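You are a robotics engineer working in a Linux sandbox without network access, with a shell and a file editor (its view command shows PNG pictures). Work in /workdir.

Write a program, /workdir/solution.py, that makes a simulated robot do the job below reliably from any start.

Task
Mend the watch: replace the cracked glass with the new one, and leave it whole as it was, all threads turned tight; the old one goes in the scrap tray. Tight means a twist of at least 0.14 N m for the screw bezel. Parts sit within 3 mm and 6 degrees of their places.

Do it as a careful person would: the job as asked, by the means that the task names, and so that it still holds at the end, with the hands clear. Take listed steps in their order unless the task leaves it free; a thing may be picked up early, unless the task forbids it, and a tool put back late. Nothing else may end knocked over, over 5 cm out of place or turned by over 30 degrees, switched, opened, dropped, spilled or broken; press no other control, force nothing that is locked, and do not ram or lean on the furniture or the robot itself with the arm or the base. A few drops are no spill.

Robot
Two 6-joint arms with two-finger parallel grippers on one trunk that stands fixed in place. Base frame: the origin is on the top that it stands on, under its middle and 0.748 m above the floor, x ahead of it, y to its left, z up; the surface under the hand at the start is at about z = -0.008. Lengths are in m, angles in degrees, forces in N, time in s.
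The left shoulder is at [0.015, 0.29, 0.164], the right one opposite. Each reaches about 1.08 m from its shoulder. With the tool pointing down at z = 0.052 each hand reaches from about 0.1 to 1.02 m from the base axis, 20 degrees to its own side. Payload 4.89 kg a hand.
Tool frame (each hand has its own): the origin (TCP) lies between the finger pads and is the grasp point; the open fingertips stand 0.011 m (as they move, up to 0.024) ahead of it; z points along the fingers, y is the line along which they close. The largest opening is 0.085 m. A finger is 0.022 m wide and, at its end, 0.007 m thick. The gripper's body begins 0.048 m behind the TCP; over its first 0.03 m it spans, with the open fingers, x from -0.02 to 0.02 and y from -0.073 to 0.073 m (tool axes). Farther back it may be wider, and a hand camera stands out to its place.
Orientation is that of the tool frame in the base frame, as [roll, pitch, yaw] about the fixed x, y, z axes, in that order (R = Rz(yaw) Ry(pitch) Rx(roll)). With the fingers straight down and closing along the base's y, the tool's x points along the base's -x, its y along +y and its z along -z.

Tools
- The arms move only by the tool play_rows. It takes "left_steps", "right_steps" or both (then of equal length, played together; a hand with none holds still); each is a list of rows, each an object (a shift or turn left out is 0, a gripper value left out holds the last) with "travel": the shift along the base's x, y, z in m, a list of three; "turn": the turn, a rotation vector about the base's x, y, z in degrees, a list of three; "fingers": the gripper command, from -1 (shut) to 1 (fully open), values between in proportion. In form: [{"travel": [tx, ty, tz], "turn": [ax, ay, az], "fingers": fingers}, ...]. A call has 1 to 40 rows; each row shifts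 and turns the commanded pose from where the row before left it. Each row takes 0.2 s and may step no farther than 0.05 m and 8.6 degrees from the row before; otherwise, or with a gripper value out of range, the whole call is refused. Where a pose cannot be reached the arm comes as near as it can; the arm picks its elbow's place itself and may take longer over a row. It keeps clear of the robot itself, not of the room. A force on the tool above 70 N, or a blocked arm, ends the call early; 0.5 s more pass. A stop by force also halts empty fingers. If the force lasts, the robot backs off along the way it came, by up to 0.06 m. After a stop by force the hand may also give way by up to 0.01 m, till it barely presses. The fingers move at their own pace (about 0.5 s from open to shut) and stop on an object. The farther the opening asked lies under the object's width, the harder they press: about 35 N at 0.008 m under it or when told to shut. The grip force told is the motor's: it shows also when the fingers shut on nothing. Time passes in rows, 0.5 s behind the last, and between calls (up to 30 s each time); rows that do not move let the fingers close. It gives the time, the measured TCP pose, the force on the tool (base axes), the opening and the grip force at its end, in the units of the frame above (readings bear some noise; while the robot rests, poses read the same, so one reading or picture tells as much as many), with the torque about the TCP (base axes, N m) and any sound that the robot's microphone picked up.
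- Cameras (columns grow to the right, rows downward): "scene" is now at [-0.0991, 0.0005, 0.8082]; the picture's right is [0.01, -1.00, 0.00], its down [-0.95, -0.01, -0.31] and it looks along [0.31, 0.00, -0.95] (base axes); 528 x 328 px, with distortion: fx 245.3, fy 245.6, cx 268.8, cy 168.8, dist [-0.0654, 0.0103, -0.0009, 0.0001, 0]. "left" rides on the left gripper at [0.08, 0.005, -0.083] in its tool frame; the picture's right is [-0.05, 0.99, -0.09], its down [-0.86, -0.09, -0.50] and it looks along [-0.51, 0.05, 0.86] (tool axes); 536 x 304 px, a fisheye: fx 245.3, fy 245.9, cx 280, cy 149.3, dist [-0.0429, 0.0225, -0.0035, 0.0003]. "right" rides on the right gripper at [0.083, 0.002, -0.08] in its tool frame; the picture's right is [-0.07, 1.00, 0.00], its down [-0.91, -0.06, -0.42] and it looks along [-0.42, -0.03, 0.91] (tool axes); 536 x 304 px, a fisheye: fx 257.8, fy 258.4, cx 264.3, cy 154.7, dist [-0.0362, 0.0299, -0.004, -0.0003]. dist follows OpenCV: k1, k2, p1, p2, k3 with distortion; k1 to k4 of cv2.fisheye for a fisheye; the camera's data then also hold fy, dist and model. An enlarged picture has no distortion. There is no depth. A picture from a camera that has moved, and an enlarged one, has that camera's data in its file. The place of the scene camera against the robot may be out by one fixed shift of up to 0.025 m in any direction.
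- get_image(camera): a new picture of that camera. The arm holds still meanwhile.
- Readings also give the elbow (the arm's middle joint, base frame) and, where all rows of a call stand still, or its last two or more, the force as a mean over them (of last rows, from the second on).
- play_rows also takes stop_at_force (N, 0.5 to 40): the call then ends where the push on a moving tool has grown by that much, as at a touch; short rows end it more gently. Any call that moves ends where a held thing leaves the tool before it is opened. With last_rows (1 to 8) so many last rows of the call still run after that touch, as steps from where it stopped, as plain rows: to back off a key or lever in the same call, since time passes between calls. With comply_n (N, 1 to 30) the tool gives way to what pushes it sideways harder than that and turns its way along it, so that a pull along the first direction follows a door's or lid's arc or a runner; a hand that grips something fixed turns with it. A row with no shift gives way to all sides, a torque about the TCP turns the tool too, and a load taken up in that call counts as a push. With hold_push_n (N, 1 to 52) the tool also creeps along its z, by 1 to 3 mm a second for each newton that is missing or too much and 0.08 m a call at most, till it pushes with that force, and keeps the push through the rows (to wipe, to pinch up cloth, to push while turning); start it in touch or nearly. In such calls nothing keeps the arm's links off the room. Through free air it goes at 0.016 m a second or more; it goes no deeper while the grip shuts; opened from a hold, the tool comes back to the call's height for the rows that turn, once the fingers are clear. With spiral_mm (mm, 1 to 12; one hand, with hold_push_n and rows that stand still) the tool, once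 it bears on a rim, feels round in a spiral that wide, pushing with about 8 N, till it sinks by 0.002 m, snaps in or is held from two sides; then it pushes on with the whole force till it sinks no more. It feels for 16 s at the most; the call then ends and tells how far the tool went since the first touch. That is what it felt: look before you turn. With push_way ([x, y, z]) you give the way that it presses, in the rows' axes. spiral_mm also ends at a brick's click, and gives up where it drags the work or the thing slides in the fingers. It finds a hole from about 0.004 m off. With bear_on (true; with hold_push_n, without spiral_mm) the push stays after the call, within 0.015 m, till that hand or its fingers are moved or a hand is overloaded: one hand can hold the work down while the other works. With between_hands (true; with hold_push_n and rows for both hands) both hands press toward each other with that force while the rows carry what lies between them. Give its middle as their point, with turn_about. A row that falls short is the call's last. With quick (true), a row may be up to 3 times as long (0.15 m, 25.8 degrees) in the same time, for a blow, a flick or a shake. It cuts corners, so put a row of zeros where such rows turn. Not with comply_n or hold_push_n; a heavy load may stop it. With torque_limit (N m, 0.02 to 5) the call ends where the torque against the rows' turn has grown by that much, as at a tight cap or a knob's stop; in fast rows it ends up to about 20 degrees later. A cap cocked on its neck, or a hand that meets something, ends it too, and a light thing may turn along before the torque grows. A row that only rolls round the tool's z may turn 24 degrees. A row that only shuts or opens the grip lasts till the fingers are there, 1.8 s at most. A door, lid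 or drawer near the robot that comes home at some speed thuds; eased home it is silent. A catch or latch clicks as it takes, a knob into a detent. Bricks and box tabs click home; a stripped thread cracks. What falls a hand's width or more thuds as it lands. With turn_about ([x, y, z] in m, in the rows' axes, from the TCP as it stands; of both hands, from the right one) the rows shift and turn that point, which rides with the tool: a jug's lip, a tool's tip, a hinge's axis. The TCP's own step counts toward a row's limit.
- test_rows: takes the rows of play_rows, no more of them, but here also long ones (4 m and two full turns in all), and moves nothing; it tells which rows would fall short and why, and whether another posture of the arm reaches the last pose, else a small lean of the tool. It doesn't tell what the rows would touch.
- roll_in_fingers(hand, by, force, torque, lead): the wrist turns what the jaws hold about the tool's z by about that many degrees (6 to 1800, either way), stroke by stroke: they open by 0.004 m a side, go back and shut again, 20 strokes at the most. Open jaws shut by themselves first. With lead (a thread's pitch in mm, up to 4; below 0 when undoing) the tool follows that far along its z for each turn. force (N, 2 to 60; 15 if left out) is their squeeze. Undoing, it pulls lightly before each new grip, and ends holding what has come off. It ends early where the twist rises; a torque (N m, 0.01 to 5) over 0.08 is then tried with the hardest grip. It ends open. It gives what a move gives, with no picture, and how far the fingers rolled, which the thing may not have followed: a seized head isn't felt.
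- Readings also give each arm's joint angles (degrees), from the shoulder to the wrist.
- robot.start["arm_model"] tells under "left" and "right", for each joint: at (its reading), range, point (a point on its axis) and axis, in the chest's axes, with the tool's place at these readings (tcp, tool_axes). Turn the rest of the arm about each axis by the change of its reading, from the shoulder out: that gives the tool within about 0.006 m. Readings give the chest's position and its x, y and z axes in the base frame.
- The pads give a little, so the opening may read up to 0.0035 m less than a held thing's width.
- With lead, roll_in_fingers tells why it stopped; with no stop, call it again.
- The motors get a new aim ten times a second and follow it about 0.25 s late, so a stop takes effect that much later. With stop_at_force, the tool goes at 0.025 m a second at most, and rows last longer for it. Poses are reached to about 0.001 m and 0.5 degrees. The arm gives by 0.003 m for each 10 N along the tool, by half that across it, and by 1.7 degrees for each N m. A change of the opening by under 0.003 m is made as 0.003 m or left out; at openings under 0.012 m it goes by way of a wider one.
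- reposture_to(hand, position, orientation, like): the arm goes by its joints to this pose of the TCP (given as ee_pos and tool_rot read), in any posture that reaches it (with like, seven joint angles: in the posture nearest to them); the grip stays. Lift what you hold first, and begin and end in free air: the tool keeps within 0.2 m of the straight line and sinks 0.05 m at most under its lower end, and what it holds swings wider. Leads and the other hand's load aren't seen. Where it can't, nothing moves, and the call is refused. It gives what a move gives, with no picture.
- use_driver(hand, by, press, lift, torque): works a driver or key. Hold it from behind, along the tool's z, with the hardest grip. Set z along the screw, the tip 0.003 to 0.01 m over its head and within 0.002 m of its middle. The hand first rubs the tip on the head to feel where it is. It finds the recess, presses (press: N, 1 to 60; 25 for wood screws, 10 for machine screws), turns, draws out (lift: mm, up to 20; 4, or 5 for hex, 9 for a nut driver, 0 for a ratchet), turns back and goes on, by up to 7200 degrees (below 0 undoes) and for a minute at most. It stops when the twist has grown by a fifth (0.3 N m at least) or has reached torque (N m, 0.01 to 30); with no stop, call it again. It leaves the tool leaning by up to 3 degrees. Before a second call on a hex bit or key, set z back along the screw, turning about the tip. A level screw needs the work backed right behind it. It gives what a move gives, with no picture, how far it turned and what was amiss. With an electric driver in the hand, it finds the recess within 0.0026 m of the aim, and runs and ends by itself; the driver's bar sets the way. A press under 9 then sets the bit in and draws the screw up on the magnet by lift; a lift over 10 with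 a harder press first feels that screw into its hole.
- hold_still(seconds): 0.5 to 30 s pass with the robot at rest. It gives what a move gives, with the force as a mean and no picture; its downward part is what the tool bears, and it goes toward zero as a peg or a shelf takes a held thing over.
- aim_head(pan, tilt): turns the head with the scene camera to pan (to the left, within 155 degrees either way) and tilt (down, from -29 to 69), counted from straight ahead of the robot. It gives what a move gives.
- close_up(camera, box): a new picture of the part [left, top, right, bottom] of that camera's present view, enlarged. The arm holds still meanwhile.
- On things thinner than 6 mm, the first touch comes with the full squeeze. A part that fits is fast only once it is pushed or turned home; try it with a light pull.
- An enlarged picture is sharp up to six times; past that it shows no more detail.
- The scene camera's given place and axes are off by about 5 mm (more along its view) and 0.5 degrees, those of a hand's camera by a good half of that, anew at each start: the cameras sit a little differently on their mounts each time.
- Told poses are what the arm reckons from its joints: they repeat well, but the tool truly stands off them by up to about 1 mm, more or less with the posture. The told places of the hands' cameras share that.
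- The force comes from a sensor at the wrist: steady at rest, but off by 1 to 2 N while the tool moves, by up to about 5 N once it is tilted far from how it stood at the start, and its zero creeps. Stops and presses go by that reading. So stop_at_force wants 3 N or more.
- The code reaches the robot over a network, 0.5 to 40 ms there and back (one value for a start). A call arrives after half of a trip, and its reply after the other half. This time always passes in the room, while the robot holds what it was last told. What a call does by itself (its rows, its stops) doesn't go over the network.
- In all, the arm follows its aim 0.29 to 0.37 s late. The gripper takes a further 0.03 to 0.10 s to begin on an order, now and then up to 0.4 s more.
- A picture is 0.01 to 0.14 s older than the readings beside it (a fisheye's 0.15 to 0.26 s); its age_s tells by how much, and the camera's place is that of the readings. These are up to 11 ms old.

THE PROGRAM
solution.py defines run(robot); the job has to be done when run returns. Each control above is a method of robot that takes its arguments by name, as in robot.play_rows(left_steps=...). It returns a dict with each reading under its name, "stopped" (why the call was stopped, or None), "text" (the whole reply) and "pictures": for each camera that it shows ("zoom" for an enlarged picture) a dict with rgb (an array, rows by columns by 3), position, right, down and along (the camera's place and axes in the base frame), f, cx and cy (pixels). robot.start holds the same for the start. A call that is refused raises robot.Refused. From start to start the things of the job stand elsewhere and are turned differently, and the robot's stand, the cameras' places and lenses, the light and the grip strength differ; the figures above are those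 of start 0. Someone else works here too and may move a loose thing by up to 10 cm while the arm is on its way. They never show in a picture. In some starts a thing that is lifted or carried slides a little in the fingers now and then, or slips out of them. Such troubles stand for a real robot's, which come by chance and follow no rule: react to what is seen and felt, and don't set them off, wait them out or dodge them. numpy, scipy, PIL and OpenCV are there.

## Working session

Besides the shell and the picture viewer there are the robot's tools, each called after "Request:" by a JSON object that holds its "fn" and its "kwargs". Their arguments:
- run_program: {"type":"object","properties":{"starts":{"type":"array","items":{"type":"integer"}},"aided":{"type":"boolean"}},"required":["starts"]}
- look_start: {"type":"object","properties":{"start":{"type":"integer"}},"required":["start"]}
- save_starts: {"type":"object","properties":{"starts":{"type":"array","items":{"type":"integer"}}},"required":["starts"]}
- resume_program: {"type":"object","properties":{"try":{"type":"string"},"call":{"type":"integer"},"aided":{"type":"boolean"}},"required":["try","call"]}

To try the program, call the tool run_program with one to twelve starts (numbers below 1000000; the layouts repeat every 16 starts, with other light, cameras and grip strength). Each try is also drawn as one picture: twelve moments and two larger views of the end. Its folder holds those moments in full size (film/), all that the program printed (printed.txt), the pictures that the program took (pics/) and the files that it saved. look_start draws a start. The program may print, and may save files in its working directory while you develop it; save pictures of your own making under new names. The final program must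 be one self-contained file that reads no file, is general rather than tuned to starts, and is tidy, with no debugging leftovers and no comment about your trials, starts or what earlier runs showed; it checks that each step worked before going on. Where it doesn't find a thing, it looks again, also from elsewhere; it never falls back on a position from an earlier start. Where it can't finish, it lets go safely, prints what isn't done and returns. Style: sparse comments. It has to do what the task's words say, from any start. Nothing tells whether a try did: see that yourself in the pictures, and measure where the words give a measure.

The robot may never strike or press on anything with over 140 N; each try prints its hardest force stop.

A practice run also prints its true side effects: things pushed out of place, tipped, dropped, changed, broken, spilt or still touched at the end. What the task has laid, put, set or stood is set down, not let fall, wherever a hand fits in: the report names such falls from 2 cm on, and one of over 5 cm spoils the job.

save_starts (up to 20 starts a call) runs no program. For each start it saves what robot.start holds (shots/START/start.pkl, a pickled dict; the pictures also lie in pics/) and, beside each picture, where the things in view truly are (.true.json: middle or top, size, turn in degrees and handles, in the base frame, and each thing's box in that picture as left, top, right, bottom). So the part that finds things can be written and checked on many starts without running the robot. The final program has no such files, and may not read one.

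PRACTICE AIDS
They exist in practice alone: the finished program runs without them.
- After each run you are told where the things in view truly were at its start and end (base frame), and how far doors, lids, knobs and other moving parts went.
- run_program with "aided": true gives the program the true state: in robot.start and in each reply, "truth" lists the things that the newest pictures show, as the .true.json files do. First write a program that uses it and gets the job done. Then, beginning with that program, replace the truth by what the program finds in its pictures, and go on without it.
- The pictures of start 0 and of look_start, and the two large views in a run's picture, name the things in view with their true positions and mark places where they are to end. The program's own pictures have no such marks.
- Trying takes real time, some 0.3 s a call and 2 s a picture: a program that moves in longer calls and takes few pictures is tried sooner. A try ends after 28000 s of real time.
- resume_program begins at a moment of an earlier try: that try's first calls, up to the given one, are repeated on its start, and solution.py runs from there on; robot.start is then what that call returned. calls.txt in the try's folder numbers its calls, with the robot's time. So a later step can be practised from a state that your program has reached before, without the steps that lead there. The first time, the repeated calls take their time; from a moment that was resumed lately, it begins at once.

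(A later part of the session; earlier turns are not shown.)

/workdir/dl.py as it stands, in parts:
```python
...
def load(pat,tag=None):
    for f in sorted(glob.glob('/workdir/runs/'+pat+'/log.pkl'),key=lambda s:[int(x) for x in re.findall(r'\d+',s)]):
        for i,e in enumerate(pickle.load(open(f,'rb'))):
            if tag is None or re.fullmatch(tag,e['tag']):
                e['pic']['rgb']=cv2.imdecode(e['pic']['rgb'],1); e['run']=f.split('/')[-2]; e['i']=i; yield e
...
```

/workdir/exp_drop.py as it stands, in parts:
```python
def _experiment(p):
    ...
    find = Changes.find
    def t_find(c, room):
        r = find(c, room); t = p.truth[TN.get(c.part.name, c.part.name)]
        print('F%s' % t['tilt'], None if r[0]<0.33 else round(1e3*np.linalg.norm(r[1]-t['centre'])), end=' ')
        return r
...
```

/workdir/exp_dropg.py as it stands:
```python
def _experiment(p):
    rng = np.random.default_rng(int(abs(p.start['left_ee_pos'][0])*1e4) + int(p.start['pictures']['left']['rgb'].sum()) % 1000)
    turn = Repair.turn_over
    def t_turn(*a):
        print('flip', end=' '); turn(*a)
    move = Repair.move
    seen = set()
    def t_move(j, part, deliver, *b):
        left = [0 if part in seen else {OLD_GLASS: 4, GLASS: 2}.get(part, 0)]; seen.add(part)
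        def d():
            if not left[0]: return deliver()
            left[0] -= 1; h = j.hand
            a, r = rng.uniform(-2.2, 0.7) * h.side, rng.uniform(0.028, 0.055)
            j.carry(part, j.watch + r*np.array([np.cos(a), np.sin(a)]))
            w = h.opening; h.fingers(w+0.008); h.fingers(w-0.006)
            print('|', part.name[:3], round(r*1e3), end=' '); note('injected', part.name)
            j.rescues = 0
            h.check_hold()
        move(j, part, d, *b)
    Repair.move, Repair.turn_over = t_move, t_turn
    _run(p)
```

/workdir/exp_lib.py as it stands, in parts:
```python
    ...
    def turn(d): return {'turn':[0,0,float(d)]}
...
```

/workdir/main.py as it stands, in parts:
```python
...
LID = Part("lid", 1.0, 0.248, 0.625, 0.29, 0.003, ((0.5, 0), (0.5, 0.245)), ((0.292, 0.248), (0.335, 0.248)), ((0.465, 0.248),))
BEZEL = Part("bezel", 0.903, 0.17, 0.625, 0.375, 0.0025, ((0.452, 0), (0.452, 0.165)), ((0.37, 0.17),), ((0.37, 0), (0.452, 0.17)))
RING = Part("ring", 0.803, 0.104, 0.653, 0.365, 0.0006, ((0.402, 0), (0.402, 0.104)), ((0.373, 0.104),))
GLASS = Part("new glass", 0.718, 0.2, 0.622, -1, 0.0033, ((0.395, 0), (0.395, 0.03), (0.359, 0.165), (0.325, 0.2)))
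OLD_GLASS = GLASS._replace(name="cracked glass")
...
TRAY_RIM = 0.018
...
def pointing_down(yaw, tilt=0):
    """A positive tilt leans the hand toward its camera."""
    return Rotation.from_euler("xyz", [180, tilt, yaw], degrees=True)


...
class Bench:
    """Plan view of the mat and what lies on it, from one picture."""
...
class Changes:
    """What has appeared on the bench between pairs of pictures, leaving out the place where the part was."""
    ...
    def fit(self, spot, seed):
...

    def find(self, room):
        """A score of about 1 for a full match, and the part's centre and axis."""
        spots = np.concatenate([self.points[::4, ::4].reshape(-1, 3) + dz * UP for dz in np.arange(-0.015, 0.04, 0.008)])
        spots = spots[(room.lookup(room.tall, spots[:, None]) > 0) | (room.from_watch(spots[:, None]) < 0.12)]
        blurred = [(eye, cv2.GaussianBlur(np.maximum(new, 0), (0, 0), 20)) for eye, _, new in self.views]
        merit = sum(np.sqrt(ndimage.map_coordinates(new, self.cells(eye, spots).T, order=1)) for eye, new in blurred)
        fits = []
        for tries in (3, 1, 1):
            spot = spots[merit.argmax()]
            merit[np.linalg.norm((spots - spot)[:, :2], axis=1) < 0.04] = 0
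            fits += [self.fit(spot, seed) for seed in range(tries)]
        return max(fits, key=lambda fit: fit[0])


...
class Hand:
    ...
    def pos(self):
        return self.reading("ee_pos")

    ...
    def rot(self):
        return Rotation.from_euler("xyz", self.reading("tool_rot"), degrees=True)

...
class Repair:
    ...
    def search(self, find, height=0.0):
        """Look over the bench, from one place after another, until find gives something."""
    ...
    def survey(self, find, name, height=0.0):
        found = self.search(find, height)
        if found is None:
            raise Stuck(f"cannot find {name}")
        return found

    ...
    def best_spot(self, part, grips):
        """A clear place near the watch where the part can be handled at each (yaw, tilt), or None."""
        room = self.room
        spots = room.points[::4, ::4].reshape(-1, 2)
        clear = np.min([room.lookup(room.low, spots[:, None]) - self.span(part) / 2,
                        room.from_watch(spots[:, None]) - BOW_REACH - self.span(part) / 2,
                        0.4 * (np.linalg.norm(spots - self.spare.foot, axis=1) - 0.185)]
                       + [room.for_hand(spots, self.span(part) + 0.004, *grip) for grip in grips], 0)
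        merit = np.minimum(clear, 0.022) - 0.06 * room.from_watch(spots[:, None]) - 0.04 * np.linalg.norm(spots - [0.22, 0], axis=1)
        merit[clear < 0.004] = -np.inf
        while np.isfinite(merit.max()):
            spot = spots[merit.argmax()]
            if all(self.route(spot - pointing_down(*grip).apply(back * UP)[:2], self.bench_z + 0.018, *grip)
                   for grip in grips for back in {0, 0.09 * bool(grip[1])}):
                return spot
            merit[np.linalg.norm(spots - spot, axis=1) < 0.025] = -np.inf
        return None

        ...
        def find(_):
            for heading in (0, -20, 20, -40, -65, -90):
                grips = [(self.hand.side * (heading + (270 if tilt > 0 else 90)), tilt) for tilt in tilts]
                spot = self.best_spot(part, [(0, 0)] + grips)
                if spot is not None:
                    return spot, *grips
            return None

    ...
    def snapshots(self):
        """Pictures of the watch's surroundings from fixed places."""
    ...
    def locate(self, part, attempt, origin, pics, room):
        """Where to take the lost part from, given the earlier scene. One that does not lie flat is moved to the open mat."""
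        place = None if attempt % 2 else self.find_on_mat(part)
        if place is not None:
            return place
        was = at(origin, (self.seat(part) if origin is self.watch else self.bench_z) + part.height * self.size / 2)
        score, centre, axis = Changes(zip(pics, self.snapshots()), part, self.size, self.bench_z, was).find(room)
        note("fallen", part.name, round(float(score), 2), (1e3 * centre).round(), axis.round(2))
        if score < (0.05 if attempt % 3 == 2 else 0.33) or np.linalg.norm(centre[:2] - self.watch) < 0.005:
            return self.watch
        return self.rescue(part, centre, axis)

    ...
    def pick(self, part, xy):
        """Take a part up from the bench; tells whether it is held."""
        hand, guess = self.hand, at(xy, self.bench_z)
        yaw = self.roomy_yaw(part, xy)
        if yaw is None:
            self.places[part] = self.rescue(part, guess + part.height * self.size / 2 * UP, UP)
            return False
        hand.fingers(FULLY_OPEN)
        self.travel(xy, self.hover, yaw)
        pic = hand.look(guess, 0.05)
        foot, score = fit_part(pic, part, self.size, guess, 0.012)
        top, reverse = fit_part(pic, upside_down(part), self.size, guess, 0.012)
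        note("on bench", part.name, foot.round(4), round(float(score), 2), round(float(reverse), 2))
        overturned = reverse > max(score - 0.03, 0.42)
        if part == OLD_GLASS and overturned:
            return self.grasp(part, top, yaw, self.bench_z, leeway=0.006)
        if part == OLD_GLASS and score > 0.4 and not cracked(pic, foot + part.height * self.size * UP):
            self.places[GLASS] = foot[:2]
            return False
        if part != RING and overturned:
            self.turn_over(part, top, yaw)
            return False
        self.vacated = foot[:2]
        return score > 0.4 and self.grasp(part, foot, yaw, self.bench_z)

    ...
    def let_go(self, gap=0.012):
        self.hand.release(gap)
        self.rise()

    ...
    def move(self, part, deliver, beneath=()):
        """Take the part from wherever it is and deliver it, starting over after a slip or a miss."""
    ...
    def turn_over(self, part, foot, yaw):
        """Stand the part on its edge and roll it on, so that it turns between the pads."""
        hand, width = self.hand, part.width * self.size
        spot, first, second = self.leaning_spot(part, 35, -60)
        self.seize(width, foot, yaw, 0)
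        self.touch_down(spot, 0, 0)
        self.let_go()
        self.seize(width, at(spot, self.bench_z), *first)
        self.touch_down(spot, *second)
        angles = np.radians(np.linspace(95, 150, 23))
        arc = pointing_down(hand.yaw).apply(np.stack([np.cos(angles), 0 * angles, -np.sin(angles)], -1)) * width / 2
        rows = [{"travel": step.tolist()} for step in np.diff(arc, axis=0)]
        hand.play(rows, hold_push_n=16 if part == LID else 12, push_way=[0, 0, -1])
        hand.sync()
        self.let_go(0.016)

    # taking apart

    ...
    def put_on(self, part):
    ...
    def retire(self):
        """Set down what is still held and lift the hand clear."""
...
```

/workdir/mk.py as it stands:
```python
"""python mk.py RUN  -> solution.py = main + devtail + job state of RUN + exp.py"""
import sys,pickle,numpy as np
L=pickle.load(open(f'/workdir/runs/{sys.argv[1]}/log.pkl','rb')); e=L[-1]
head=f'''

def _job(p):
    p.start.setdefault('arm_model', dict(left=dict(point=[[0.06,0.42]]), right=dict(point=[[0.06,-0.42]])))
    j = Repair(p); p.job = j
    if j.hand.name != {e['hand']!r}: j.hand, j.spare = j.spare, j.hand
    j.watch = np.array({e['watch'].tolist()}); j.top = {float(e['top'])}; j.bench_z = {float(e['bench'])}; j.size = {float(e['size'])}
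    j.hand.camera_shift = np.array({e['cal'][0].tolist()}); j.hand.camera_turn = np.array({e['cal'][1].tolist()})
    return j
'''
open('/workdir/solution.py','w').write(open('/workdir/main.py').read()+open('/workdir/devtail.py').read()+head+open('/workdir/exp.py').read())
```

```bash
cd /workdir && python - <<'E'
s=open('main.py').read()
def rep(a,b):
    global s
    assert s.count(a)==1,a
    s=s.replace(a,b)
rep('''    def find(self, room):
        """A score of about 1 for a full match, and the part's centre and axis."""
''','''    def find(self, room, others):
        """A score of about 1 for a full match, and the part's centre and axis. The places of other parts are passed over."""
''')
rep('''        fits = []
        for tries in (3, 1, 1):
''','''        for xy in others:
            merit[np.linalg.norm(spots[:, :2] - xy, axis=1) < 0.03] = 0
        fits = []
        for tries in (3, 1, 1):
''')
rep('''        return max(fits, key=lambda fit: fit[0])
''','''        return max(fits, key=lambda fit: fit[0] - any(np.linalg.norm(fit[1][:2] - xy) < 0.015 for xy in others))
''')
rep('''        score, centre, axis = Changes(zip(pics, self.snapshots()), part, self.size, self.bench_z, was).find(room)
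''','''        others = [xy for xy in self.places.values() if xy is not self.watch]
        score, centre, axis = Changes(zip(pics, self.snapshots()), part, self.size, self.bench_z, was).find(room, others)
''')
rep('''        merit[clear < 0.004] = -np.inf
''','''        merit[clear < 0.004] = -np.inf
        merit -= sum(np.linalg.norm(spots - where[:2], axis=1) < 0.015 for where, _ in self.misses)
''')
open('main.py','w').write(s)
E
grep -n "self.places" main.py | cut -c1-170
python - <<'E'
import pickle
for r,t in (('083_start6100','scrap_glass/move/snapshots'),('083_start6102','fit_glass/put_on/move/snapshots')):
    L=pickle.load(open(f'/workdir/runs/{r}/log.pkl','rb')); print([x['n'] for x in L if t in x['tag']])
E
n=$(grep -n "## injected" runs/083_start6100/trace.txt | tail -1 | cut -d: -f1); sed -n "$n,+8p" runs/083_start6100/trace.txt | cut -c1-130; grep -n "> new glass" runs/083_start6100/trace.txt | head -4; echo $n; grep -n "## injected" runs/083_start6100/trace.txt
```

```text
565:        self.places, self.levels, self.misses, self.rescues = {}, {}, [], 0
721:        self.places = dict.fromkeys((LID, BEZEL, RING, OLD_GLASS), self.watch)
768:        taken += [(xy, 0.02) for other, xy in self.places.items() if other != part]
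777:        others = [xy for xy in self.places.values() if xy is not self.watch]
814:            self.places[part] = self.rescue(part, guess + part.height * self.size / 2 * UP, UP)
826:            self.places[GLASS] = foot[:2]
860:        self.places[part] = spot
866:        scene = self.places[part], self.snapshots(), self.room
872:                if part not in self.places:
874:                    self.places[part] = self.locate(part, searches - 1, *scene)
875:                    if self.places[part] is not self.watch:
877:                place = self.places.pop(part)
1094:                self.places[part] = self.watch if place is None else place
1146:        self.places[GLASS] = self.find_on_mat(GLASS)
1147:        if self.places[GLASS] is None:
[300, 305, 310]
[567, 572, 577]
    ## injected cracked glass
    ## SLIPPED cracked glass
611 scrap_glass/move/let_go play  t772 l [180.9, 17.8, 65.6] [179.9, -0.1, 0.0] F [0.6, 0.3, 0.1] Tz 0.01 op 57.6 0.0  
612 scrap_glass/move/let_go/rise play  t773 l [180.9, 18.0, 85.5] [179.9, -0.1, 0.0] F [0.3, 0.5, -0.6] Tz 0.0 op 58.0 0.1  
614 scrap_glass/move/let_go/rise play  t774 l [180.9, 17.9, 85.4] [179.9, -0.1, 0.0] F [0.4, 0.7, -0.3] Tz 0.0 op 58.0 0.1  
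616 scrap_glass/move/locate/snapshots/travel play  t778 l [159.7, 19.8, 270.2] [180.0, -0.1, 150.3] F [0.3, 0.0, -0.5] Tz 0.0 op 5
617 scrap_glass/move/locate/snapshots play  t779 l [159.7, 19.8, 270.1] [-180.0, -0.1, 149.8] F [0.7, 0.2, -0.5] Tz 0.01 op 20.0 0
619 scrap_glass/move/locate/snapshots close_up
621 scrap_glass/move/locate/snapshots/travel play  t785 l [250.1, -79.7, 269.6] [-179.6, -0.2, -0.1] F [0.6, 0.8, -0.5] Tz 0.02 op
4:        > new glass [210, 168, -1] 0 -158.0
504:        > new glass [167, 194, -1] 0 -153.0
575:        > new glass [167, 195, -1] 0 -153.0
578:        > new glass [167, 195, 87] 0 -153.0
515
300:    ## injected cracked glass
325:    ## injected cracked glass
515:    ## injected cracked glass
```

```bash
cd /workdir && grep -n "others" main.py | cut -c1-140; sed -n 488,506p runs/083_start6100/trace.txt | grep -v TEST | cut -c1-190
cat > exp.py <<'E'
def _experiment(p):
    j=_job(p); h=j.hand
    L=pickle.load(open('/workdir/runs/083_start6100/log.pkl','rb'))
    old=[dict(e['pic'],rgb=cv2.imdecode(e['pic']['rgb'],1)) for e in L if e['n'] in (300,305,310)]
    j.tray=j.survey(Bench.tray,'tray',TRAY_RIM)
    A=np.array
    j.places={OLD_GLASS:j.watch,GLASS:A([.21,.168]),RING:A([.098,-.026]),BEZEL:A([.078,.12]),LID:A([.262,-.064])}
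    def first():
        del j.snapshots; del j.places[OLD_GLASS]
        return old
    j.snapshots=first
    j.move(OLD_GLASS,j.put_in_tray)
    print('in tray'); j.retire()
E
python mk.py 083_start6100
```

```text
371:    def find(self, room, others):
377:        for xy in others:
384:        return max(fits, key=lambda fit: fit[0] - any(np.linalg.norm(fit[1][:2] - xy) < 0.015 for xy in others))
777:        others = [xy for xy in self.places.values() if xy is not self.watch]
778:        score, centre, axis = Changes(zip(pics, self.snapshots()), part, self.size, self.bench_z, was).find(room, others)
587 scrap_glass/move/locate/rescue/touch_down/travel play  t741 l [277.7, 176.4, 57.4] [-179.8, -13.0, 0.0] F [0.9, -0.1, 0.5] Tz 0.04 op 46.0 28.6  
        > cracked glass [283, 175, 42] 27 -7.0
588 scrap_glass/move/locate/rescue/touch_down play {'stop_at_force': 3.5} t749 l [278.1, 176.2, 23.8] [-179.8, -12.9, 0.0] F [0.4, 0.1, 0.1] Tz 0.02 op 46.0 28.6 STOP 
        > cracked glass [284, 175, 8] 20 -8.0
589 scrap_glass/move/locate/rescue/let_go play  t750 l [278.1, 176.2, 23.8] [-179.8, -12.9, 0.0] F [0.3, -0.1, -0.1] Tz 0.02 op 58.0 0.1  
        > cracked glass [286, 175, -1] 0 -7.0
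590 scrap_glass/move/locate/rescue/let_go/rise play  t752 l [278.0, 176.5, 86.1] [180.0, -13.2, 0.0] F [-0.3, -0.3, -0.8] Tz 0.03 op 58.0 0.0  
592 scrap_glass/move/locate/rescue/let_go/rise play  t752 l [278.0, 176.5, 85.7] [180.0, -13.1, 0.0] F [-0.4, 0.0, -0.7] Tz 0.02 op 58.0 0.1  
594 scrap_glass/move/pick play  t754 l [278.0, 176.5, 85.7] [180.0, -13.1, 0.0] F [-0.4, -0.1, -0.5] Tz 0.03 op 85.2 0.1  
596 scrap_glass/move/pick/travel play  t755 l [277.5, 176.2, 85.1] [180.0, 0.0, 0.0] F [0.7, 0.5, -0.4] Tz 0.02 op 85.2 0.1  
598 scrap_glass/move/pick close_up
    ## on bench cracked glass [ 0.2869  0.1741 -0.0072] 0.57 0.3
    ## lines 0.407
599 scrap_glass/move/pick/grasp/straddle play  t757 l [277.8, 176.3, 85.2] [180.0, -0.1, 0.0] F [0.4, 0.4, -0.4] Tz 0.02 op 63.2 0.0  
601 scrap_glass/move/pick/grasp/straddle/travel play  t758 l [286.5, 174.3, 85.3] [180.0, -0.1, 0.0] F [-0.7, 0.4, -0.1] Tz 0.03 op 63.2 0.0  
602 scrap_glass/move/pick/grasp/straddle/travel play  t759 l [286.3, 174.0, 36.4] [180.0, 0.0, 0.0] F [0.5, 0.7, 0.0] Tz 0.03 op 63.2 0.1  
        > new glass [167, 194, -1] 0 -153.0
603 scrap_glass/move/pick/grasp/straddle play {'stop_at_force': 4.0} t763 l [286.5, 174.0, 18.4] [180.0, -0.1, 0.0] F [0.4, -0.2, 0.5] Tz 0.02 op 63.2 0.1  
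604 scrap_glass/move/pick/grasp play  t765 l [286.4, 174.0, 18.5] [180.0, -0.1, 0.0] F [0.2, 0.2, 0.4] Tz 0.02 op 43.6 17.8  
```

Request:
{"fn": "resume_program", "kwargs": {"try": "083_start6100", "call": 614}}

```text
start 6100: the program ran to its end; ended at 915 s after 223 calls; force stops 0; side effects: none; picture: runs/084_start6100/film.png
truly, at the start (base frame, m): new glass middle [0.21, 0.168, -0.001], turned -158.0 degrees; watch lid middle [0.191, 0.055, 0.038], turned -95.0 degrees; cracked glass middle [0.191, 0.055, 0.037], turned -95.0 degrees; scrap tray top [0.167, -0.139, -0.003], turned 146.0 degrees; leaflet middle [0.452, -0.083, 0.136], turned -81.0 degrees
truly, at the end (base frame, m): new glass middle [0.265, 0.16, -0.001], turned -153.0 degrees; sealing ring middle [0.098, -0.026, -0.004], turned -39.0 degrees; screw bezel middle [0.078, 0.12, -0.002], turned 4.0 degrees; watch lid middle [0.262, -0.064, 0.0], turned -96.0 degrees; cracked glass middle [0.169, -0.139, 0.003], turned -3.0 degrees; scrap tray top [0.167, -0.139, -0.003], turned 146.0 degrees; scrap tray middle [0.167, -0.139, 0.002], turned 146.0 degrees; leaflet middle [0.452, -0.083, 0.136], turned -81.0 degrees; lens rest middle [0.298, -1.005, 0.002], turned -95.0 degrees; white frame middle [0.19, -0.995, 0.013], turned -95.0 degrees
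R 0 R 1 in tray
```

```bash
cd /workdir && cat > exp.py <<'E'
def _experiment(p):
    j=_job(p); h=j.hand
    L=pickle.load(open('/workdir/runs/083_start6102/log.pkl','rb'))
    old=[dict(e['pic'],rgb=cv2.imdecode(e['pic']['rgb'],1)) for e in L if e['n'] in (567,572,577)]
    j.search(lambda v: 1)
    A=np.array
    j.places={GLASS:A([.165,.071]),RING:A([.006,-.177]),BEZEL:A([.166,-.008]),LID:A([.207,.176])}
    def first():
        del j.snapshots; del j.places[GLASS]
        return old
    j.snapshots=first
    j.put_on(GLASS)
    print('glass on'); j.retire()
E
python mk.py 083_start6102
```

```text
(no output)
```

Request:
{"fn": "resume_program", "kwargs": {"try": "083_start6102", "call": 599, "aided": true}}

```text
start 6102: the program ran to its end; ended at 997 s after 207 calls; force stops 0; side effects: none; picture: runs/085_start6102/film.png
truly, at the start (base frame, m): new glass middle [0.165, 0.071, 0.006], turned -9.0 degrees; watch lid middle [0.094, 0.115, 0.042], turned -97.0 degrees; cracked glass middle [0.094, 0.115, 0.041], turned -97.0 degrees; scrap tray top [0.115, -0.11, 0.004], turned 30.0 degrees; leaflet middle [0.38, 0.096, 0.136], turned -108.0 degrees
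truly, at the end (base frame, m): new glass middle [0.094, 0.115, 0.041], turned 77.0 degrees; sealing ring middle [0.006, -0.177, 0.003], turned -53.0 degrees; screw bezel middle [0.166, -0.008, 0.005], turned -11.0 degrees; watch lid middle [0.207, 0.176, 0.007], turned -97.0 degrees; cracked glass middle [0.118, -0.112, 0.01], turned -63.0 degrees; scrap tray top [0.115, -0.116, 0.004], turned 30.0 degrees; leaflet middle [0.38, 0.096, 0.136], turned -108.0 degrees; scrap tray middle [0.115, -0.116, 0.009], turned 30.0 degrees; lens rest middle [0.179, -0.946, 0.009], turned -97.0 degrees
R 0 S new glass on
END [(0, -8), (305, -46), (143, -44), (128, -42)] 5
```

```bash
cd /workdir && grep -v "TEST\|search\|snapshots" runs/085_start6102/trace.txt | sed 's/put_on\/move\///' | cut -c1-175 | head -64
```

```text
14 pick play  t808 l [220.1, -0.1, 280.0] [-179.9, -0.3, -0.1] F [-0.1, 1.2, -1.6] Tz 0.0 op 84.8 0.1  
16 pick/travel play  t812 l [167.9, 50.9, 89.3] [-180.0, -0.1, 119.9] F [-0.4, 0.1, -0.4] Tz 0.0 op 84.8 0.0  
18 pick close_up
    ## on bench new glass [ 0.1702  0.0451 -0.0005] 0.55 0.59
50 pick/turn_over/seize play  t824 l [199.4, 99.9, 200.3] [-179.7, 0.0, 0.1] F [-1.0, -0.2, -1.1] Tz 0.01 op 61.2 0.0  
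52 pick/turn_over/seize/travel play  t828 l [168.0, 47.2, 89.0] [-180.0, 0.2, 120.2] F [-0.1, 1.2, -0.9] Tz 0.02 op 61.2 0.0  
53 pick/turn_over/seize/travel play  t828 l [168.0, 47.2, 58.4] [-179.9, 0.0, 120.1] F [-0.1, 0.5, -0.4] Tz 0.02 op 61.2 0.0  
54 pick/turn_over/seize play {'stop_at_force': 4.0} t834 l [168.2, 47.3, 23.2] [-179.9, 0.0, 120.1] F [-0.6, 1.0, -0.2] Tz 0.02 op 61.2 0.0  
55 pick/turn_over/seize play {'comply_n': 5} t836 l [168.0, 47.2, 23.4] [-179.9, 0.0, 120.1] F [-0.2, 0.6, -0.3] Tz 0.01 op 44.4 25.9  
        > watch lid [207, 176, 7] 0 -97.0
        > screw bezel [166, -8, 5] 0 -11.0
        > sealing ring [6, -177, 3] 0 -53.0
        > cracked glass [118, -108, 10] 180 -63.0
        > new glass [168, 47, 6] 180 -167.0
        > scrap tray [115, -110, 9] 0 30.0
        > leaflet [380, 96, 136] 0 -108.0
56 pick/turn_over/seize play  t837 l [168.0, 47.2, 23.4] [-179.9, 0.0, 120.1] F [-0.2, 0.8, -0.4] Tz 0.0 op 44.4 25.3  
57 pick/turn_over/seize play {'stop_at_force': 6} t844 l [167.9, 47.4, 109.1] [-179.9, 0.0, 120.1] F [0.3, 0.4, -2.1] Tz -0.02 op 44.4 25.7  
        > new glass [168, 47, 91] 180 -167.0
59 pick/turn_over/touch_down/travel play  t847 l [206.3, 96.1, 108.7] [-179.7, 0.2, 0.1] F [-0.8, 0.9, -1.4] Tz 0.0 op 44.4 25.6  
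        > new glass [206, 96, 91] 180 73.0
60 pick/turn_over/touch_down/travel play  t848 l [205.9, 96.7, 64.4] [179.9, 0.0, -0.3] F [-0.4, 0.5, -0.5] Tz 0.02 op 44.4 26.0  
        > new glass [206, 97, 47] 180 73.0
61 pick/turn_over/touch_down play {'stop_at_force': 3.5} t857 l [206.3, 96.4, 24.5] [179.9, 0.0, -0.3] F [-0.9, 0.5, -0.7] Tz 0.01 op 44.4 25.8  
        > new glass [206, 96, 7] 180 73.0
62 pick/turn_over/touch_down play {'stop_at_force': 3.5} t858 l [206.1, 96.6, 23.1] [179.9, 0.0, -0.3] F [-1.2, 0.2, -0.4] Tz 0.0 op 44.4 25.3 STOP 
        > new glass [206, 96, 6] 180 73.0
63 pick/turn_over/let_go play  t859 l [206.1, 96.6, 23.0] [179.9, 0.1, -0.3] F [-1.0, 0.0, -0.3] Tz 0.0 op 56.4 0.1  
64 pick/turn_over/let_go/rise play  t861 l [205.8, 96.0, 89.2] [179.9, 0.0, -0.3] F [0.4, -0.1, -1.4] Tz -0.01 op 56.4 0.1  
66 pick/turn_over/let_go/rise play  t862 l [205.8, 96.0, 89.4] [179.9, 0.0, -0.3] F [-0.2, 0.2, -1.6] Tz -0.01 op 56.4 0.0  
67 pick/turn_over/seize play  t862 l [205.8, 96.0, 89.3] [179.9, 0.1, -0.3] F [0.0, 0.4, -1.3] Tz -0.02 op 61.5 0.1  
69 pick/turn_over/seize/travel play  t870 l [204.0, 89.4, 88.7] [-179.7, -0.1, -109.9] F [-0.8, 1.4, -0.2] Tz 0.0 op 61.5 0.1  
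70 pick/turn_over/seize/travel play  t871 l [203.5, 89.1, 89.6] [-179.6, 34.9, -109.8] F [-0.2, 0.6, -0.6] Tz -0.05 op 61.5 0.0  
71 pick/turn_over/seize/travel play  t872 l [203.8, 89.1, 60.6] [-179.8, 35.0, -109.8] F [-0.3, -0.1, -0.9] Tz -0.02 op 61.5 0.0  
72 pick/turn_over/seize play {'stop_at_force': 4.0} t878 l [203.2, 89.2, 25.7] [-179.9, 35.0, -109.9] F [-0.1, -0.2, -1.2] Tz -0.01 op 61.5 0.0  
73 pick/turn_over/seize play {'comply_n': 5} t880 l [203.1, 89.1, 25.7] [-179.9, 35.0, -109.9] F [-0.1, 0.1, -1.2] Tz -0.03 op 44.9 28.7  
74 pick/turn_over/seize play  t881 l [203.1, 89.1, 25.7] [-179.9, 35.0, -109.9] F [-0.1, -0.4, -0.8] Tz -0.01 op 44.9 29.0  
75 pick/turn_over/seize play {'stop_at_force': 6} t887 l [204.1, 89.8, 109.0] [-179.9, 34.9, -109.8] F [0.0, -0.1, -1.5] Tz -0.02 op 44.9 28.9  
        > new glass [207, 97, 89] 180 73.0
77 pick/turn_over/touch_down/travel play  t889 l [203.4, 88.7, 109.2] [-179.3, 0.0, -109.7] F [-0.7, 1.2, -1.3] Tz 0.01 op 44.9 29.0  
        > new glass [202, 84, 88] 145 74.0
78 pick/turn_over/touch_down/travel play  t894 l [206.5, 96.0, 108.6] [-179.6, 0.0, 70.0] F [-0.8, 0.9, -0.8] Tz 0.02 op 44.9 28.8  
        > new glass [208, 101, 88] 145 -107.0
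79 pick/turn_over/touch_down/travel play  t896 l [206.6, 96.2, 109.1] [179.7, -60.1, 70.2] F [1.1, -1.4, -2.0] Tz 0.16 op 44.9 29.9  
        > new glass [214, 116, 103] 88 14.0
80 pick/turn_over/touch_down/travel play  t897 l [206.5, 96.2, 64.7] [179.7, -60.0, 70.2] F [0.9, -0.3, -1.9] Tz 0.09 op 44.9 29.0  
        > new glass [214, 116, 58] 88 13.0
81 pick/turn_over/touch_down play {'stop_at_force': 3.5} t905 l [206.6, 96.5, 28.9] [179.8, -60.0, 70.2] F [0.2, -0.8, -0.3] Tz 0.06 op 44.9 28.6 STOP 
        > new glass [214, 116, 23] 88 11.0
82 pick/turn_over play {'hold_push_n': 12, 'push_way': [0, 0, -1]} t910 l [201.6, 81.9, 20.4] [-180.0, -60.6, 69.9] F [2.2, 3.9, 15.0] Tz 0.09 op 44.9 28.6  
        > new glass [208, 100, 19] 41 66.0
83 pick/turn_over/let_go play  t912 l [201.8, 81.5, 20.4] [-180.0, -60.6, 69.9] F [0.6, -0.7, -1.1] Tz 0.09 op 60.4 0.0  
        > new glass [208, 88, 6] 0 77.0
84 pick/turn_over/let_go/rise play  t913 l [200.9, 81.4, 84.5] [179.8, -59.6, 70.3] F [-0.5, -1.1, -2.2] Tz -0.04 op 60.9 0.1  
86 pick/turn_over/let_go/rise play  t914 l [201.0, 81.2, 89.5] [179.8, -59.7, 70.3] F [0.7, -1.6, -1.0] Tz 0.1 op 60.4 0.0  
    ## fallen new glass 0.37 [ 96. -79.  20.] [ 0.98 -0.2   0.1 ]
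    ## R 0
155 locate/rescue/seize play  t941 l [219.6, -0.3, 280.2] [-179.9, 0.3, 0.0] F [-2.2, 0.9, -1.2] Tz 0.0 op 60.4 0.1  
157 locate/rescue/seize/travel play  t943 l [91.0, -78.2, 88.6] [-179.7, 0.1, -14.9] F [-0.5, -0.5, -0.4] Tz 0.02 op 60.4 0.0  
158 locate/rescue/seize/travel play  t944 l [91.2, -78.6, 73.2] [-179.9, 0.1, -14.9] F [-1.5, 0.6, -0.4] Tz 0.04 op 60.4 0.1  
159 locate/rescue/seize play {'stop_at_force': 4.0} t949 l [90.9, -78.5, 38.1] [-179.9, 0.1, -14.9] F [-0.2, 0.8, -0.4] Tz 0.01 op 60.4 0.2  
160 locate/rescue/seize play {'comply_n': 5} t952 l [90.8, -78.4, 38.4] [-179.8, 0.1, -14.9] F [-0.3, 0.6, -0.4] Tz 0.01 op 30.8 0.1  
        > cracked glass [118, -112, 10] 180 -63.0
        > scrap tray [115, -116, 9] 0 30.0
```

```bash
cd /workdir && python - <<'E'
import glob,re,numpy as np,ast
for f in sorted(glob.glob('runs/07[2-9]*/trace.txt')+glob.glob('runs/08*/trace.txt')+glob.glob('runs/06*/trace.txt')):
    L=open(f).read().split('\n')
    for i,l in enumerate(L):
        if "turn_over play {'hold_push_n'" in l:
            m=re.search(r' [lr] (\[.*?\]) (\[.*?\])',l); pos,rot=map(ast.literal_eval,m.groups())
            nm=re.match(r'\s+> (\w+ \w+)',L[i+1])
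            if not nm: continue
            last=None
            for k in L[i+1:i+14]:
                if re.match(r'\d+ ',k) and 'turn_over' not in k: break
                if '> '+nm[1] in k: last=k
            c=ast.literal_eval(re.search(r'\[.*?\]',last)[0]); d=np.array(c[:2])-pos[:2]; a=np.radians(rot[2])
            print(f[5:18],nm[1],round(d@[np.cos(a),np.sin(a)]),round(d@[-np.sin(a),np.cos(a)]),last.split(']')[1].split()[0],end=' | ')
E
```

```text
078_start6005 watch lid 19 -1 0 | 078_start6011 watch lid 21 0 0 | 078_start6011 screw bezel 13 -1 0 | 078_start6014 watch lid 12 0 0 | 083_start6107 new glass 22 -1 0 | 083_start6110 new glass 20 0 0 | 083_start6110 new glass 6 2 0 | 085_start6102 new glass 8 -4 0 | 
```

```bash
cd /workdir && python - <<'E'
s=open('main.py').read()
def rep(a,b):
    global s
    assert s.count(a)==1,a
    s=s.replace(a,b)
rep('''            self.turn_over(part, top, yaw)
''','''            self.places[part] = self.turn_over(part, top, yaw)
''')
rep('''so that it turns between the pads."""''','''so that it turns between the pads. Gives roughly where it lands."""''')
rep('''        self.let_go(0.016)
''','''        self.let_go(0.016)
        return (hand.pos + pointing_down(hand.yaw).apply([0.014, 0, 0]))[:2]
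''')
open('main.py','w').write(s)
for f in ('exp_drop.py','exp_dropg.py'):
    t=open(f).read().replace("print('flip', end=' '); turn(*a)","print('flip', end=' '); return turn(*a)").replace('def t_find(c, room):','def t_find(c, *a):').replace('find(c, room);','find(c, *a);')
    open(f,'w').write(t)
E
sed -i 's/del j.snapshots; del j.places\[GLASS\]/del j.snapshots; j.places[GLASS]=A([.206,.096])/' exp.py; python mk.py 083_start6102
```

```text
(no output)
```

Request:
{"fn": "resume_program", "kwargs": {"try": "083_start6102", "call": 677, "aided": true}}

```text
start 6102: the program ran to its end; ended at 1113 s after 339 calls; force stops 0; side effects: none; picture: runs/086_start6102/film.png
truly, at the start (base frame, m): new glass middle [0.165, 0.071, 0.006], turned -9.0 degrees; watch lid middle [0.094, 0.115, 0.042], turned -97.0 degrees; cracked glass middle [0.094, 0.115, 0.041], turned -97.0 degrees; scrap tray top [0.115, -0.11, 0.004], turned 30.0 degrees; leaflet middle [0.38, 0.096, 0.136], turned -108.0 degrees
truly, at the end (base frame, m): new glass middle [0.094, 0.115, 0.041], turned -146.0 degrees; sealing ring middle [0.006, -0.177, 0.003], turned -53.0 degrees; screw bezel middle [0.166, -0.008, 0.005], turned -11.0 degrees; watch lid middle [0.207, 0.176, 0.007], turned -97.0 degrees; cracked glass middle [0.118, -0.108, 0.01], turned -63.0 degrees; scrap tray top [0.115, -0.11, 0.004], turned 30.0 degrees; scrap tray middle [0.115, -0.11, 0.009], turned 30.0 degrees; leaflet middle [0.38, 0.096, 0.136], turned -108.0 degrees; lens rest middle [0.179, -0.946, 0.009], turned -97.0 degrees
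O O glass on
END [(0, -8), (305, -46), (143, -44), (128, -42)] 4
```

```bash
cd /workdir && cp main.py main_v9b.py && sed -i 's/{OLD_GLASS: 4, GLASS: 2}.get(part, 0)/{OLD_GLASS: 2, GLASS: 2}.get(part, 1)/' exp_dropg.py && cat main.py devtail.py exp_dropg.py > solution.py && python -m py_compile solution.py
```

```text
(no output)
```

Request:
{"fn": "run_program", "kwargs": {"starts": [6209,6211,6214,6216,6217,6220,6221,6223], "aided": true}}

```text
start 6209: the program ran to its end; ended at 1950 s after 4056 calls; force stops 0; side effects: none; picture: runs/087_start6209/film.png
truly, at the start (base frame, m): new glass middle [0.066, 0.176, 0.004], turned -165.0 degrees; watch lid middle [0.106, 0.076, 0.041], turned -89.0 degrees; cracked glass middle [0.106, 0.076, 0.039], turned -89.0 degrees; scrap tray top [0.12, -0.207, 0.002], turned -96.0 degrees; leaflet middle [0.365, -0.05, 0.129], turned -86.0 degrees
truly, at the end (base frame, m): 
| lid 30 S lid R 0 | bez 50 S bez R 0 S bez R 1 S bez R -1 | rin 34 S rin | cra 31 S cra R 0 | cra 41 S cra R 0 | new 54 S new R 0 S new R 1 S new R -1 S new R 0 S new R 1 S new R -1 S new R 0 S new R 1 S new R -1 S new R 0 S new R 1 S new R -1 S new R 0 S new R 1 S new R -1 S new R 0 S new R 1 S new R -1 S new Stopped: cannot get the new glass to its place. Not done: fit the new glass, fit the ring, screw the bezel tight, click the lid on.
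END [(109, -44), (154, -47), (134, -45), (143, -43)] 284

start 6211: the program ran to its end; ended at 1749 s after 1440 calls; force stops 0; side effects: none; picture: runs/087_start6211/film.png
truly, at the start (base frame, m): new glass middle [0.274, -0.037, -0.004], turned 148.0 degrees; sealing ring middle [0.165, 0.156, 0.029], turned -88.0 degrees; watch lid middle [0.165, 0.156, 0.031], turned -88.0 degrees; cracked glass middle [0.165, 0.156, 0.03], turned -88.0 degrees; scrap tray top [0.191, -0.131, -0.006], turned -82.0 degrees; leaflet middle [0.524, 0.114, 0.133], turned -73.0 degrees
truly, at the end (base frame, m): new glass middle [0.165, 0.156, 0.03], turned -13.0 degrees; sealing ring middle [0.165, 0.155, 0.029], turned -123.0 degrees; screw bezel middle [0.165, 0.156, 0.029], turned -68.0 degrees; watch lid middle [0.165, 0.156, 0.031], turned -167.0 degrees; cracked glass middle [0.193, -0.13, -0.001], turned -41.0 degrees; scrap tray top [0.191, -0.131, -0.006], turned -82.0 degrees; scrap tray middle [0.191, -0.131, -0.001], turned -82.0 degrees; leaflet middle [0.524, 0.114, 0.133], turned -73.0 degrees; white frame middle [0.3, -0.885, 0.011], turned -88.0 degrees; lens rest middle [0.408, -0.881, 0.0], turned -88.0 degrees; frame rest middle [0.298, -0.885, -0.002], turned -88.0 degrees
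| lid 47 S lid R 0 | bez 32 S bez R 0 S bez R 1 S bez R -1 S bez R 0 S bez R 1 S bez R -1 | rin 31 S rin R 0 | cra 40 S cra | cra 39 S cra R 0 | new 46 S new flip | new 45 S new R 0 flip O The watch is mended.
END [(1, -8), (0, -9), (1, -9), (1, -7)] 2

start 6214: the program ran to its end; ended at 1866 s after 3149 calls; force stops 0; side effects: none; picture: runs/087_start6214/film.png
truly, at the start (base frame, m): new glass middle [0.165, 0.071, 0.006], turned -9.0 degrees; watch lid middle [0.094, 0.115, 0.042], turned -97.0 degrees; cracked glass middle [0.094, 0.115, 0.041], turned -97.0 degrees; scrap tray top [0.115, -0.11, 0.004], turned 30.0 degrees; leaflet middle [0.38, 0.096, 0.136], turned -108.0 degrees
truly, at the end (base frame, m): new glass middle [0.046, 0.06, 0.011], turned 39.0 degrees; sealing ring middle [0.006, -0.176, 0.003], turned -39.0 degrees; screw bezel middle [0.165, -0.009, 0.005], turned -50.0 degrees; watch lid middle [0.215, 0.168, 0.007], turned -100.0 degrees; cracked glass middle [0.118, -0.108, 0.01], turned 3.0 degrees; scrap tray top [0.114, -0.111, 0.004], turned 31.0 degrees; leaflet middle [0.38, 0.096, 0.136], turned -108.0 degrees; scrap tray middle [0.114, -0.111, 0.009], turned 31.0 degrees; lens rest middle [0.179, -0.946, 0.009], turned -97.0 degrees
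| lid 31 S lid R 0 | bez 48 S bez R 0 flip | rin 29 S rin R 0 | cra 47 S cra | cra 41 S cra R 0 | new 34 S new R 0 | new 36 S new R 0 S new R 1 S new R -1 S new R 0 O R 1 S new R -1 S new R 0 S new R 1 S new R -1 S new R 0 S new R 1 S new R -1 S new R 0 O R 1 S new R -1 S new R 0 S new R 1 S new Stopped: cannot get the new glass to its place. Not done: fit the new glass, fit the ring, screw the bezel tight, click the lid on.
END [(73, -38), (304, -46), (143, -44), (132, -42)] 5

start 6216: the program ran to its end; ended at 1802 s after 1528 calls; force stops 0; side effects: none; picture: runs/087_start6216/film.png
truly, at the start (base frame, m): new glass middle [0.137, 0.003, -0.001], turned 32.0 degrees; sealing ring middle [0.136, 0.148, 0.035], turned -84.0 degrees; watch lid middle [0.136, 0.148, 0.038], turned -84.0 degrees; cracked glass middle [0.136, 0.148, 0.037], turned -84.0 degrees; scrap tray top [0.178, -0.148, -0.002], turned -93.0 degrees; leaflet middle [0.416, 0.049, 0.116], turned -69.0 degrees
truly, at the end (base frame, m): new glass middle [0.136, 0.148, 0.037], turned 94.0 degrees; sealing ring middle [0.136, 0.148, 0.035], turned 101.0 degrees; screw bezel middle [0.136, 0.148, 0.036], turned -2.0 degrees; watch lid middle [0.136, 0.148, 0.038], turned 35.0 degrees; cracked glass middle [0.179, -0.147, 0.004], turned 179.0 degrees; scrap tray top [0.177, -0.149, -0.002], turned -93.0 degrees; leaflet middle [0.418, 0.049, 0.116], turned -69.0 degrees; scrap tray middle [0.177, -0.149, 0.003], turned -93.0 degrees; white frame middle [0.35, -0.879, 0.015], turned -84.0 degrees; frame rest middle [0.348, -0.879, 0.001], turned -84.0 degrees; lens rest middle [0.458, -0.867, 0.003], turned -84.0 degrees
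| lid 51 S lid flip | bez 29 S bez R 0 | rin 40 S rin R 0 S rin R 1 R -1 S rin R 0 S rin R 1 R -1 | cra 37 S cra R 0 | cra 33 S cra R 0 | new 34 S new | new 35 S new R 0 flip The watch is mended.
END [(1, -9), (1, -11), (1, -10), (1, -8)] 3

start 6217: the program ran to its end; ended at 632 s after 452 calls; force stops 1, the hardest at 70 N; side effects: none; picture: runs/087_start6217/film.png
truly, at the start (base frame, m): new glass middle [0.284, -0.009, -0.004], turned -99.0 degrees; sealing ring middle [0.196, 0.131, 0.031], turned -97.0 degrees; watch lid middle [0.196, 0.131, 0.034], turned -97.0 degrees; cracked glass middle [0.196, 0.131, 0.033], turned -97.0 degrees; scrap tray top [0.17, -0.138, -0.006], turned -92.0 degrees; leaflet middle [0.551, -0.034, 0.134], turned -90.0 degrees
truly, at the end (base frame, m): new glass middle [0.284, -0.009, -0.004], turned -99.0 degrees; sealing ring middle [0.195, 0.131, 0.031], turned -95.0 degrees; screw bezel middle [0.251, 0.105, 0.011], turned 127.0 degrees; watch lid middle [0.134, 0.0, -0.003], turned -12.0 degrees; cracked glass middle [0.195, 0.131, 0.033], turned -95.0 degrees; scrap tray top [0.17, -0.138, -0.006], turned -92.0 degrees; scrap tray middle [0.17, -0.138, -0.001], turned -92.0 degrees; leaflet middle [0.551, -0.034, 0.134], turned -90.0 degrees; lens rest middle [0.28, -0.931, 0.0], turned -97.0 degrees; white frame middle [0.173, -0.918, 0.011], turned -97.0 degrees; frame rest middle [0.171, -0.918, -0.002], turned -97.0 degrees
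| lid 37 S lid R 0 S lid R 1 S lid flip | bez 54 S bez R 0 Stopped: stopped in row 5 (left hand): the force on the tool passed its limit at 70 N (the readings are from after the stop); the commanded pose is now the measured one. Not done: unscrew the bezel, take off the ring, scrap the cracked glass, fit the new glass, fit the ring, screw the bezel tight, click the lid on.
END [(166, -45), (1, -10), (61, -30), (145, -44)] 270

start 6220: the program ran to its end; ended at 1915 s after 1776 calls; force stops 0; side effects: none; picture: runs/087_start6220/film.png
truly, at the start (base frame, m): new glass middle [0.262, -0.004, 0.005], turned 3.0 degrees; watch lid middle [0.167, 0.115, 0.041], turned -94.0 degrees; scrap tray top [0.168, -0.169, 0.004], turned -103.0 degrees; leaflet middle [0.454, 0.018, 0.123], turned -78.0 degrees
truly, at the end (base frame, m): 
| lid 37 S lid R 0 | bez 55 S bez R 0 | rin 30 S rin R 0 S rin R 1 S rin R -1 S rin S rin R 0 S rin R 1 R 0 S cra R 1 S cra R -1 S cra R 0 S cra R 1 S cra R -1 S cra R 0 S cra R 1 S cra R -1 S cra R 0 S cra R 1 S cra Stopped: cannot get the cracked glass to its place. Not done: scrap the cracked glass, fit the new glass, fit the ring, screw the bezel tight, click the lid on.
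END [(153, -42), (19, -11), (128, -43), (148, -40)] 333

start 6221: the program ran to its end; ended at 2248 s after 1879 calls; force stops 0; side effects: none; picture: runs/087_start6221/film.png
truly, at the start (base frame, m): new glass middle [0.048, -0.165, 0.001], turned -107.0 degrees; sealing ring middle [0.159, 0.021, 0.034], turned -95.0 degrees; watch lid middle [0.159, 0.021, 0.036], turned -95.0 degrees; cracked glass middle [0.159, 0.021, 0.035], turned -95.0 degrees; scrap tray top [0.213, -0.192, -0.001], turned -17.0 degrees; leaflet middle [0.469, -0.042, 0.125], turned -102.0 degrees; scrap tray middle [0.213, -0.192, 0.004], turned -17.0 degrees
truly, at the end (base frame, m): new glass middle [0.159, 0.02, 0.035], turned -70.0 degrees; sealing ring middle [0.158, 0.021, 0.034], turned 57.0 degrees; screw bezel middle [0.159, 0.021, 0.034], turned -2.0 degrees; watch lid middle [0.159, 0.021, 0.036], turned 120.0 degrees; cracked glass middle [0.215, -0.189, 0.005], turned 4.0 degrees; scrap tray top [0.213, -0.192, -0.001], turned -17.0 degrees; scrap tray middle [0.213, -0.192, 0.004], turned -17.0 degrees; leaflet middle [0.469, -0.042, 0.125], turned -102.0 degrees; lens rest middle [0.274, -1.037, 0.005], turned -95.0 degrees
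| lid 54 S lid R 0 S lid R 1 S lid R -1 | bez 48 S bez flip | rin 28 S rin R 0 S rin R 1 S rin R -1 S rin R 0 S rin R 1 S rin R -1 S rin | cra 30 S cra R 0 S cra R 1 S cra | cra 51 S cra R 0 | new 46 S new R 0 S new R 1 S new flip S new R -1 S new R 0 S new R 1 | new 51 S new R 0 The watch is mended.
END [(1, -8), (1, -9), (1, -9), (1, -7)] 4

start 6223: the program ran to its end; ended at 1968 s after 1659 calls; force stops 0; side effects: none; picture: runs/087_start6223/film.png
truly, at the start (base frame, m): new glass middle [0.203, 0.007, -0.003], turned -141.0 degrees; sealing ring middle [0.164, 0.117, 0.03], turned -95.0 degrees; watch lid middle [0.164, 0.117, 0.032], turned -95.0 degrees; cracked glass middle [0.164, 0.117, 0.031], turned -95.0 degrees; scrap tray top [0.118, -0.126, -0.005], turned -104.0 degrees; leaflet middle [0.458, 0.074, 0.118], turned -85.0 degrees
truly, at the end (base frame, m): 
| lid 31 S lid | bez 37 S bez R 0 S bez R 1 S bez R -1 S bez R 0 S bez R 1 S bez R -1 S bez R 0 S bez R 1 S bez R -1 | rin 35 S rin R 0 | cra 48 S cra | cra 31 S cra R 0 R 1 | new 50 S new flip | new 47 S new R 0 S new flip The watch is mended.
END [(116, -42), (219, -45), (118, -43), (192, -41)] 5
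```

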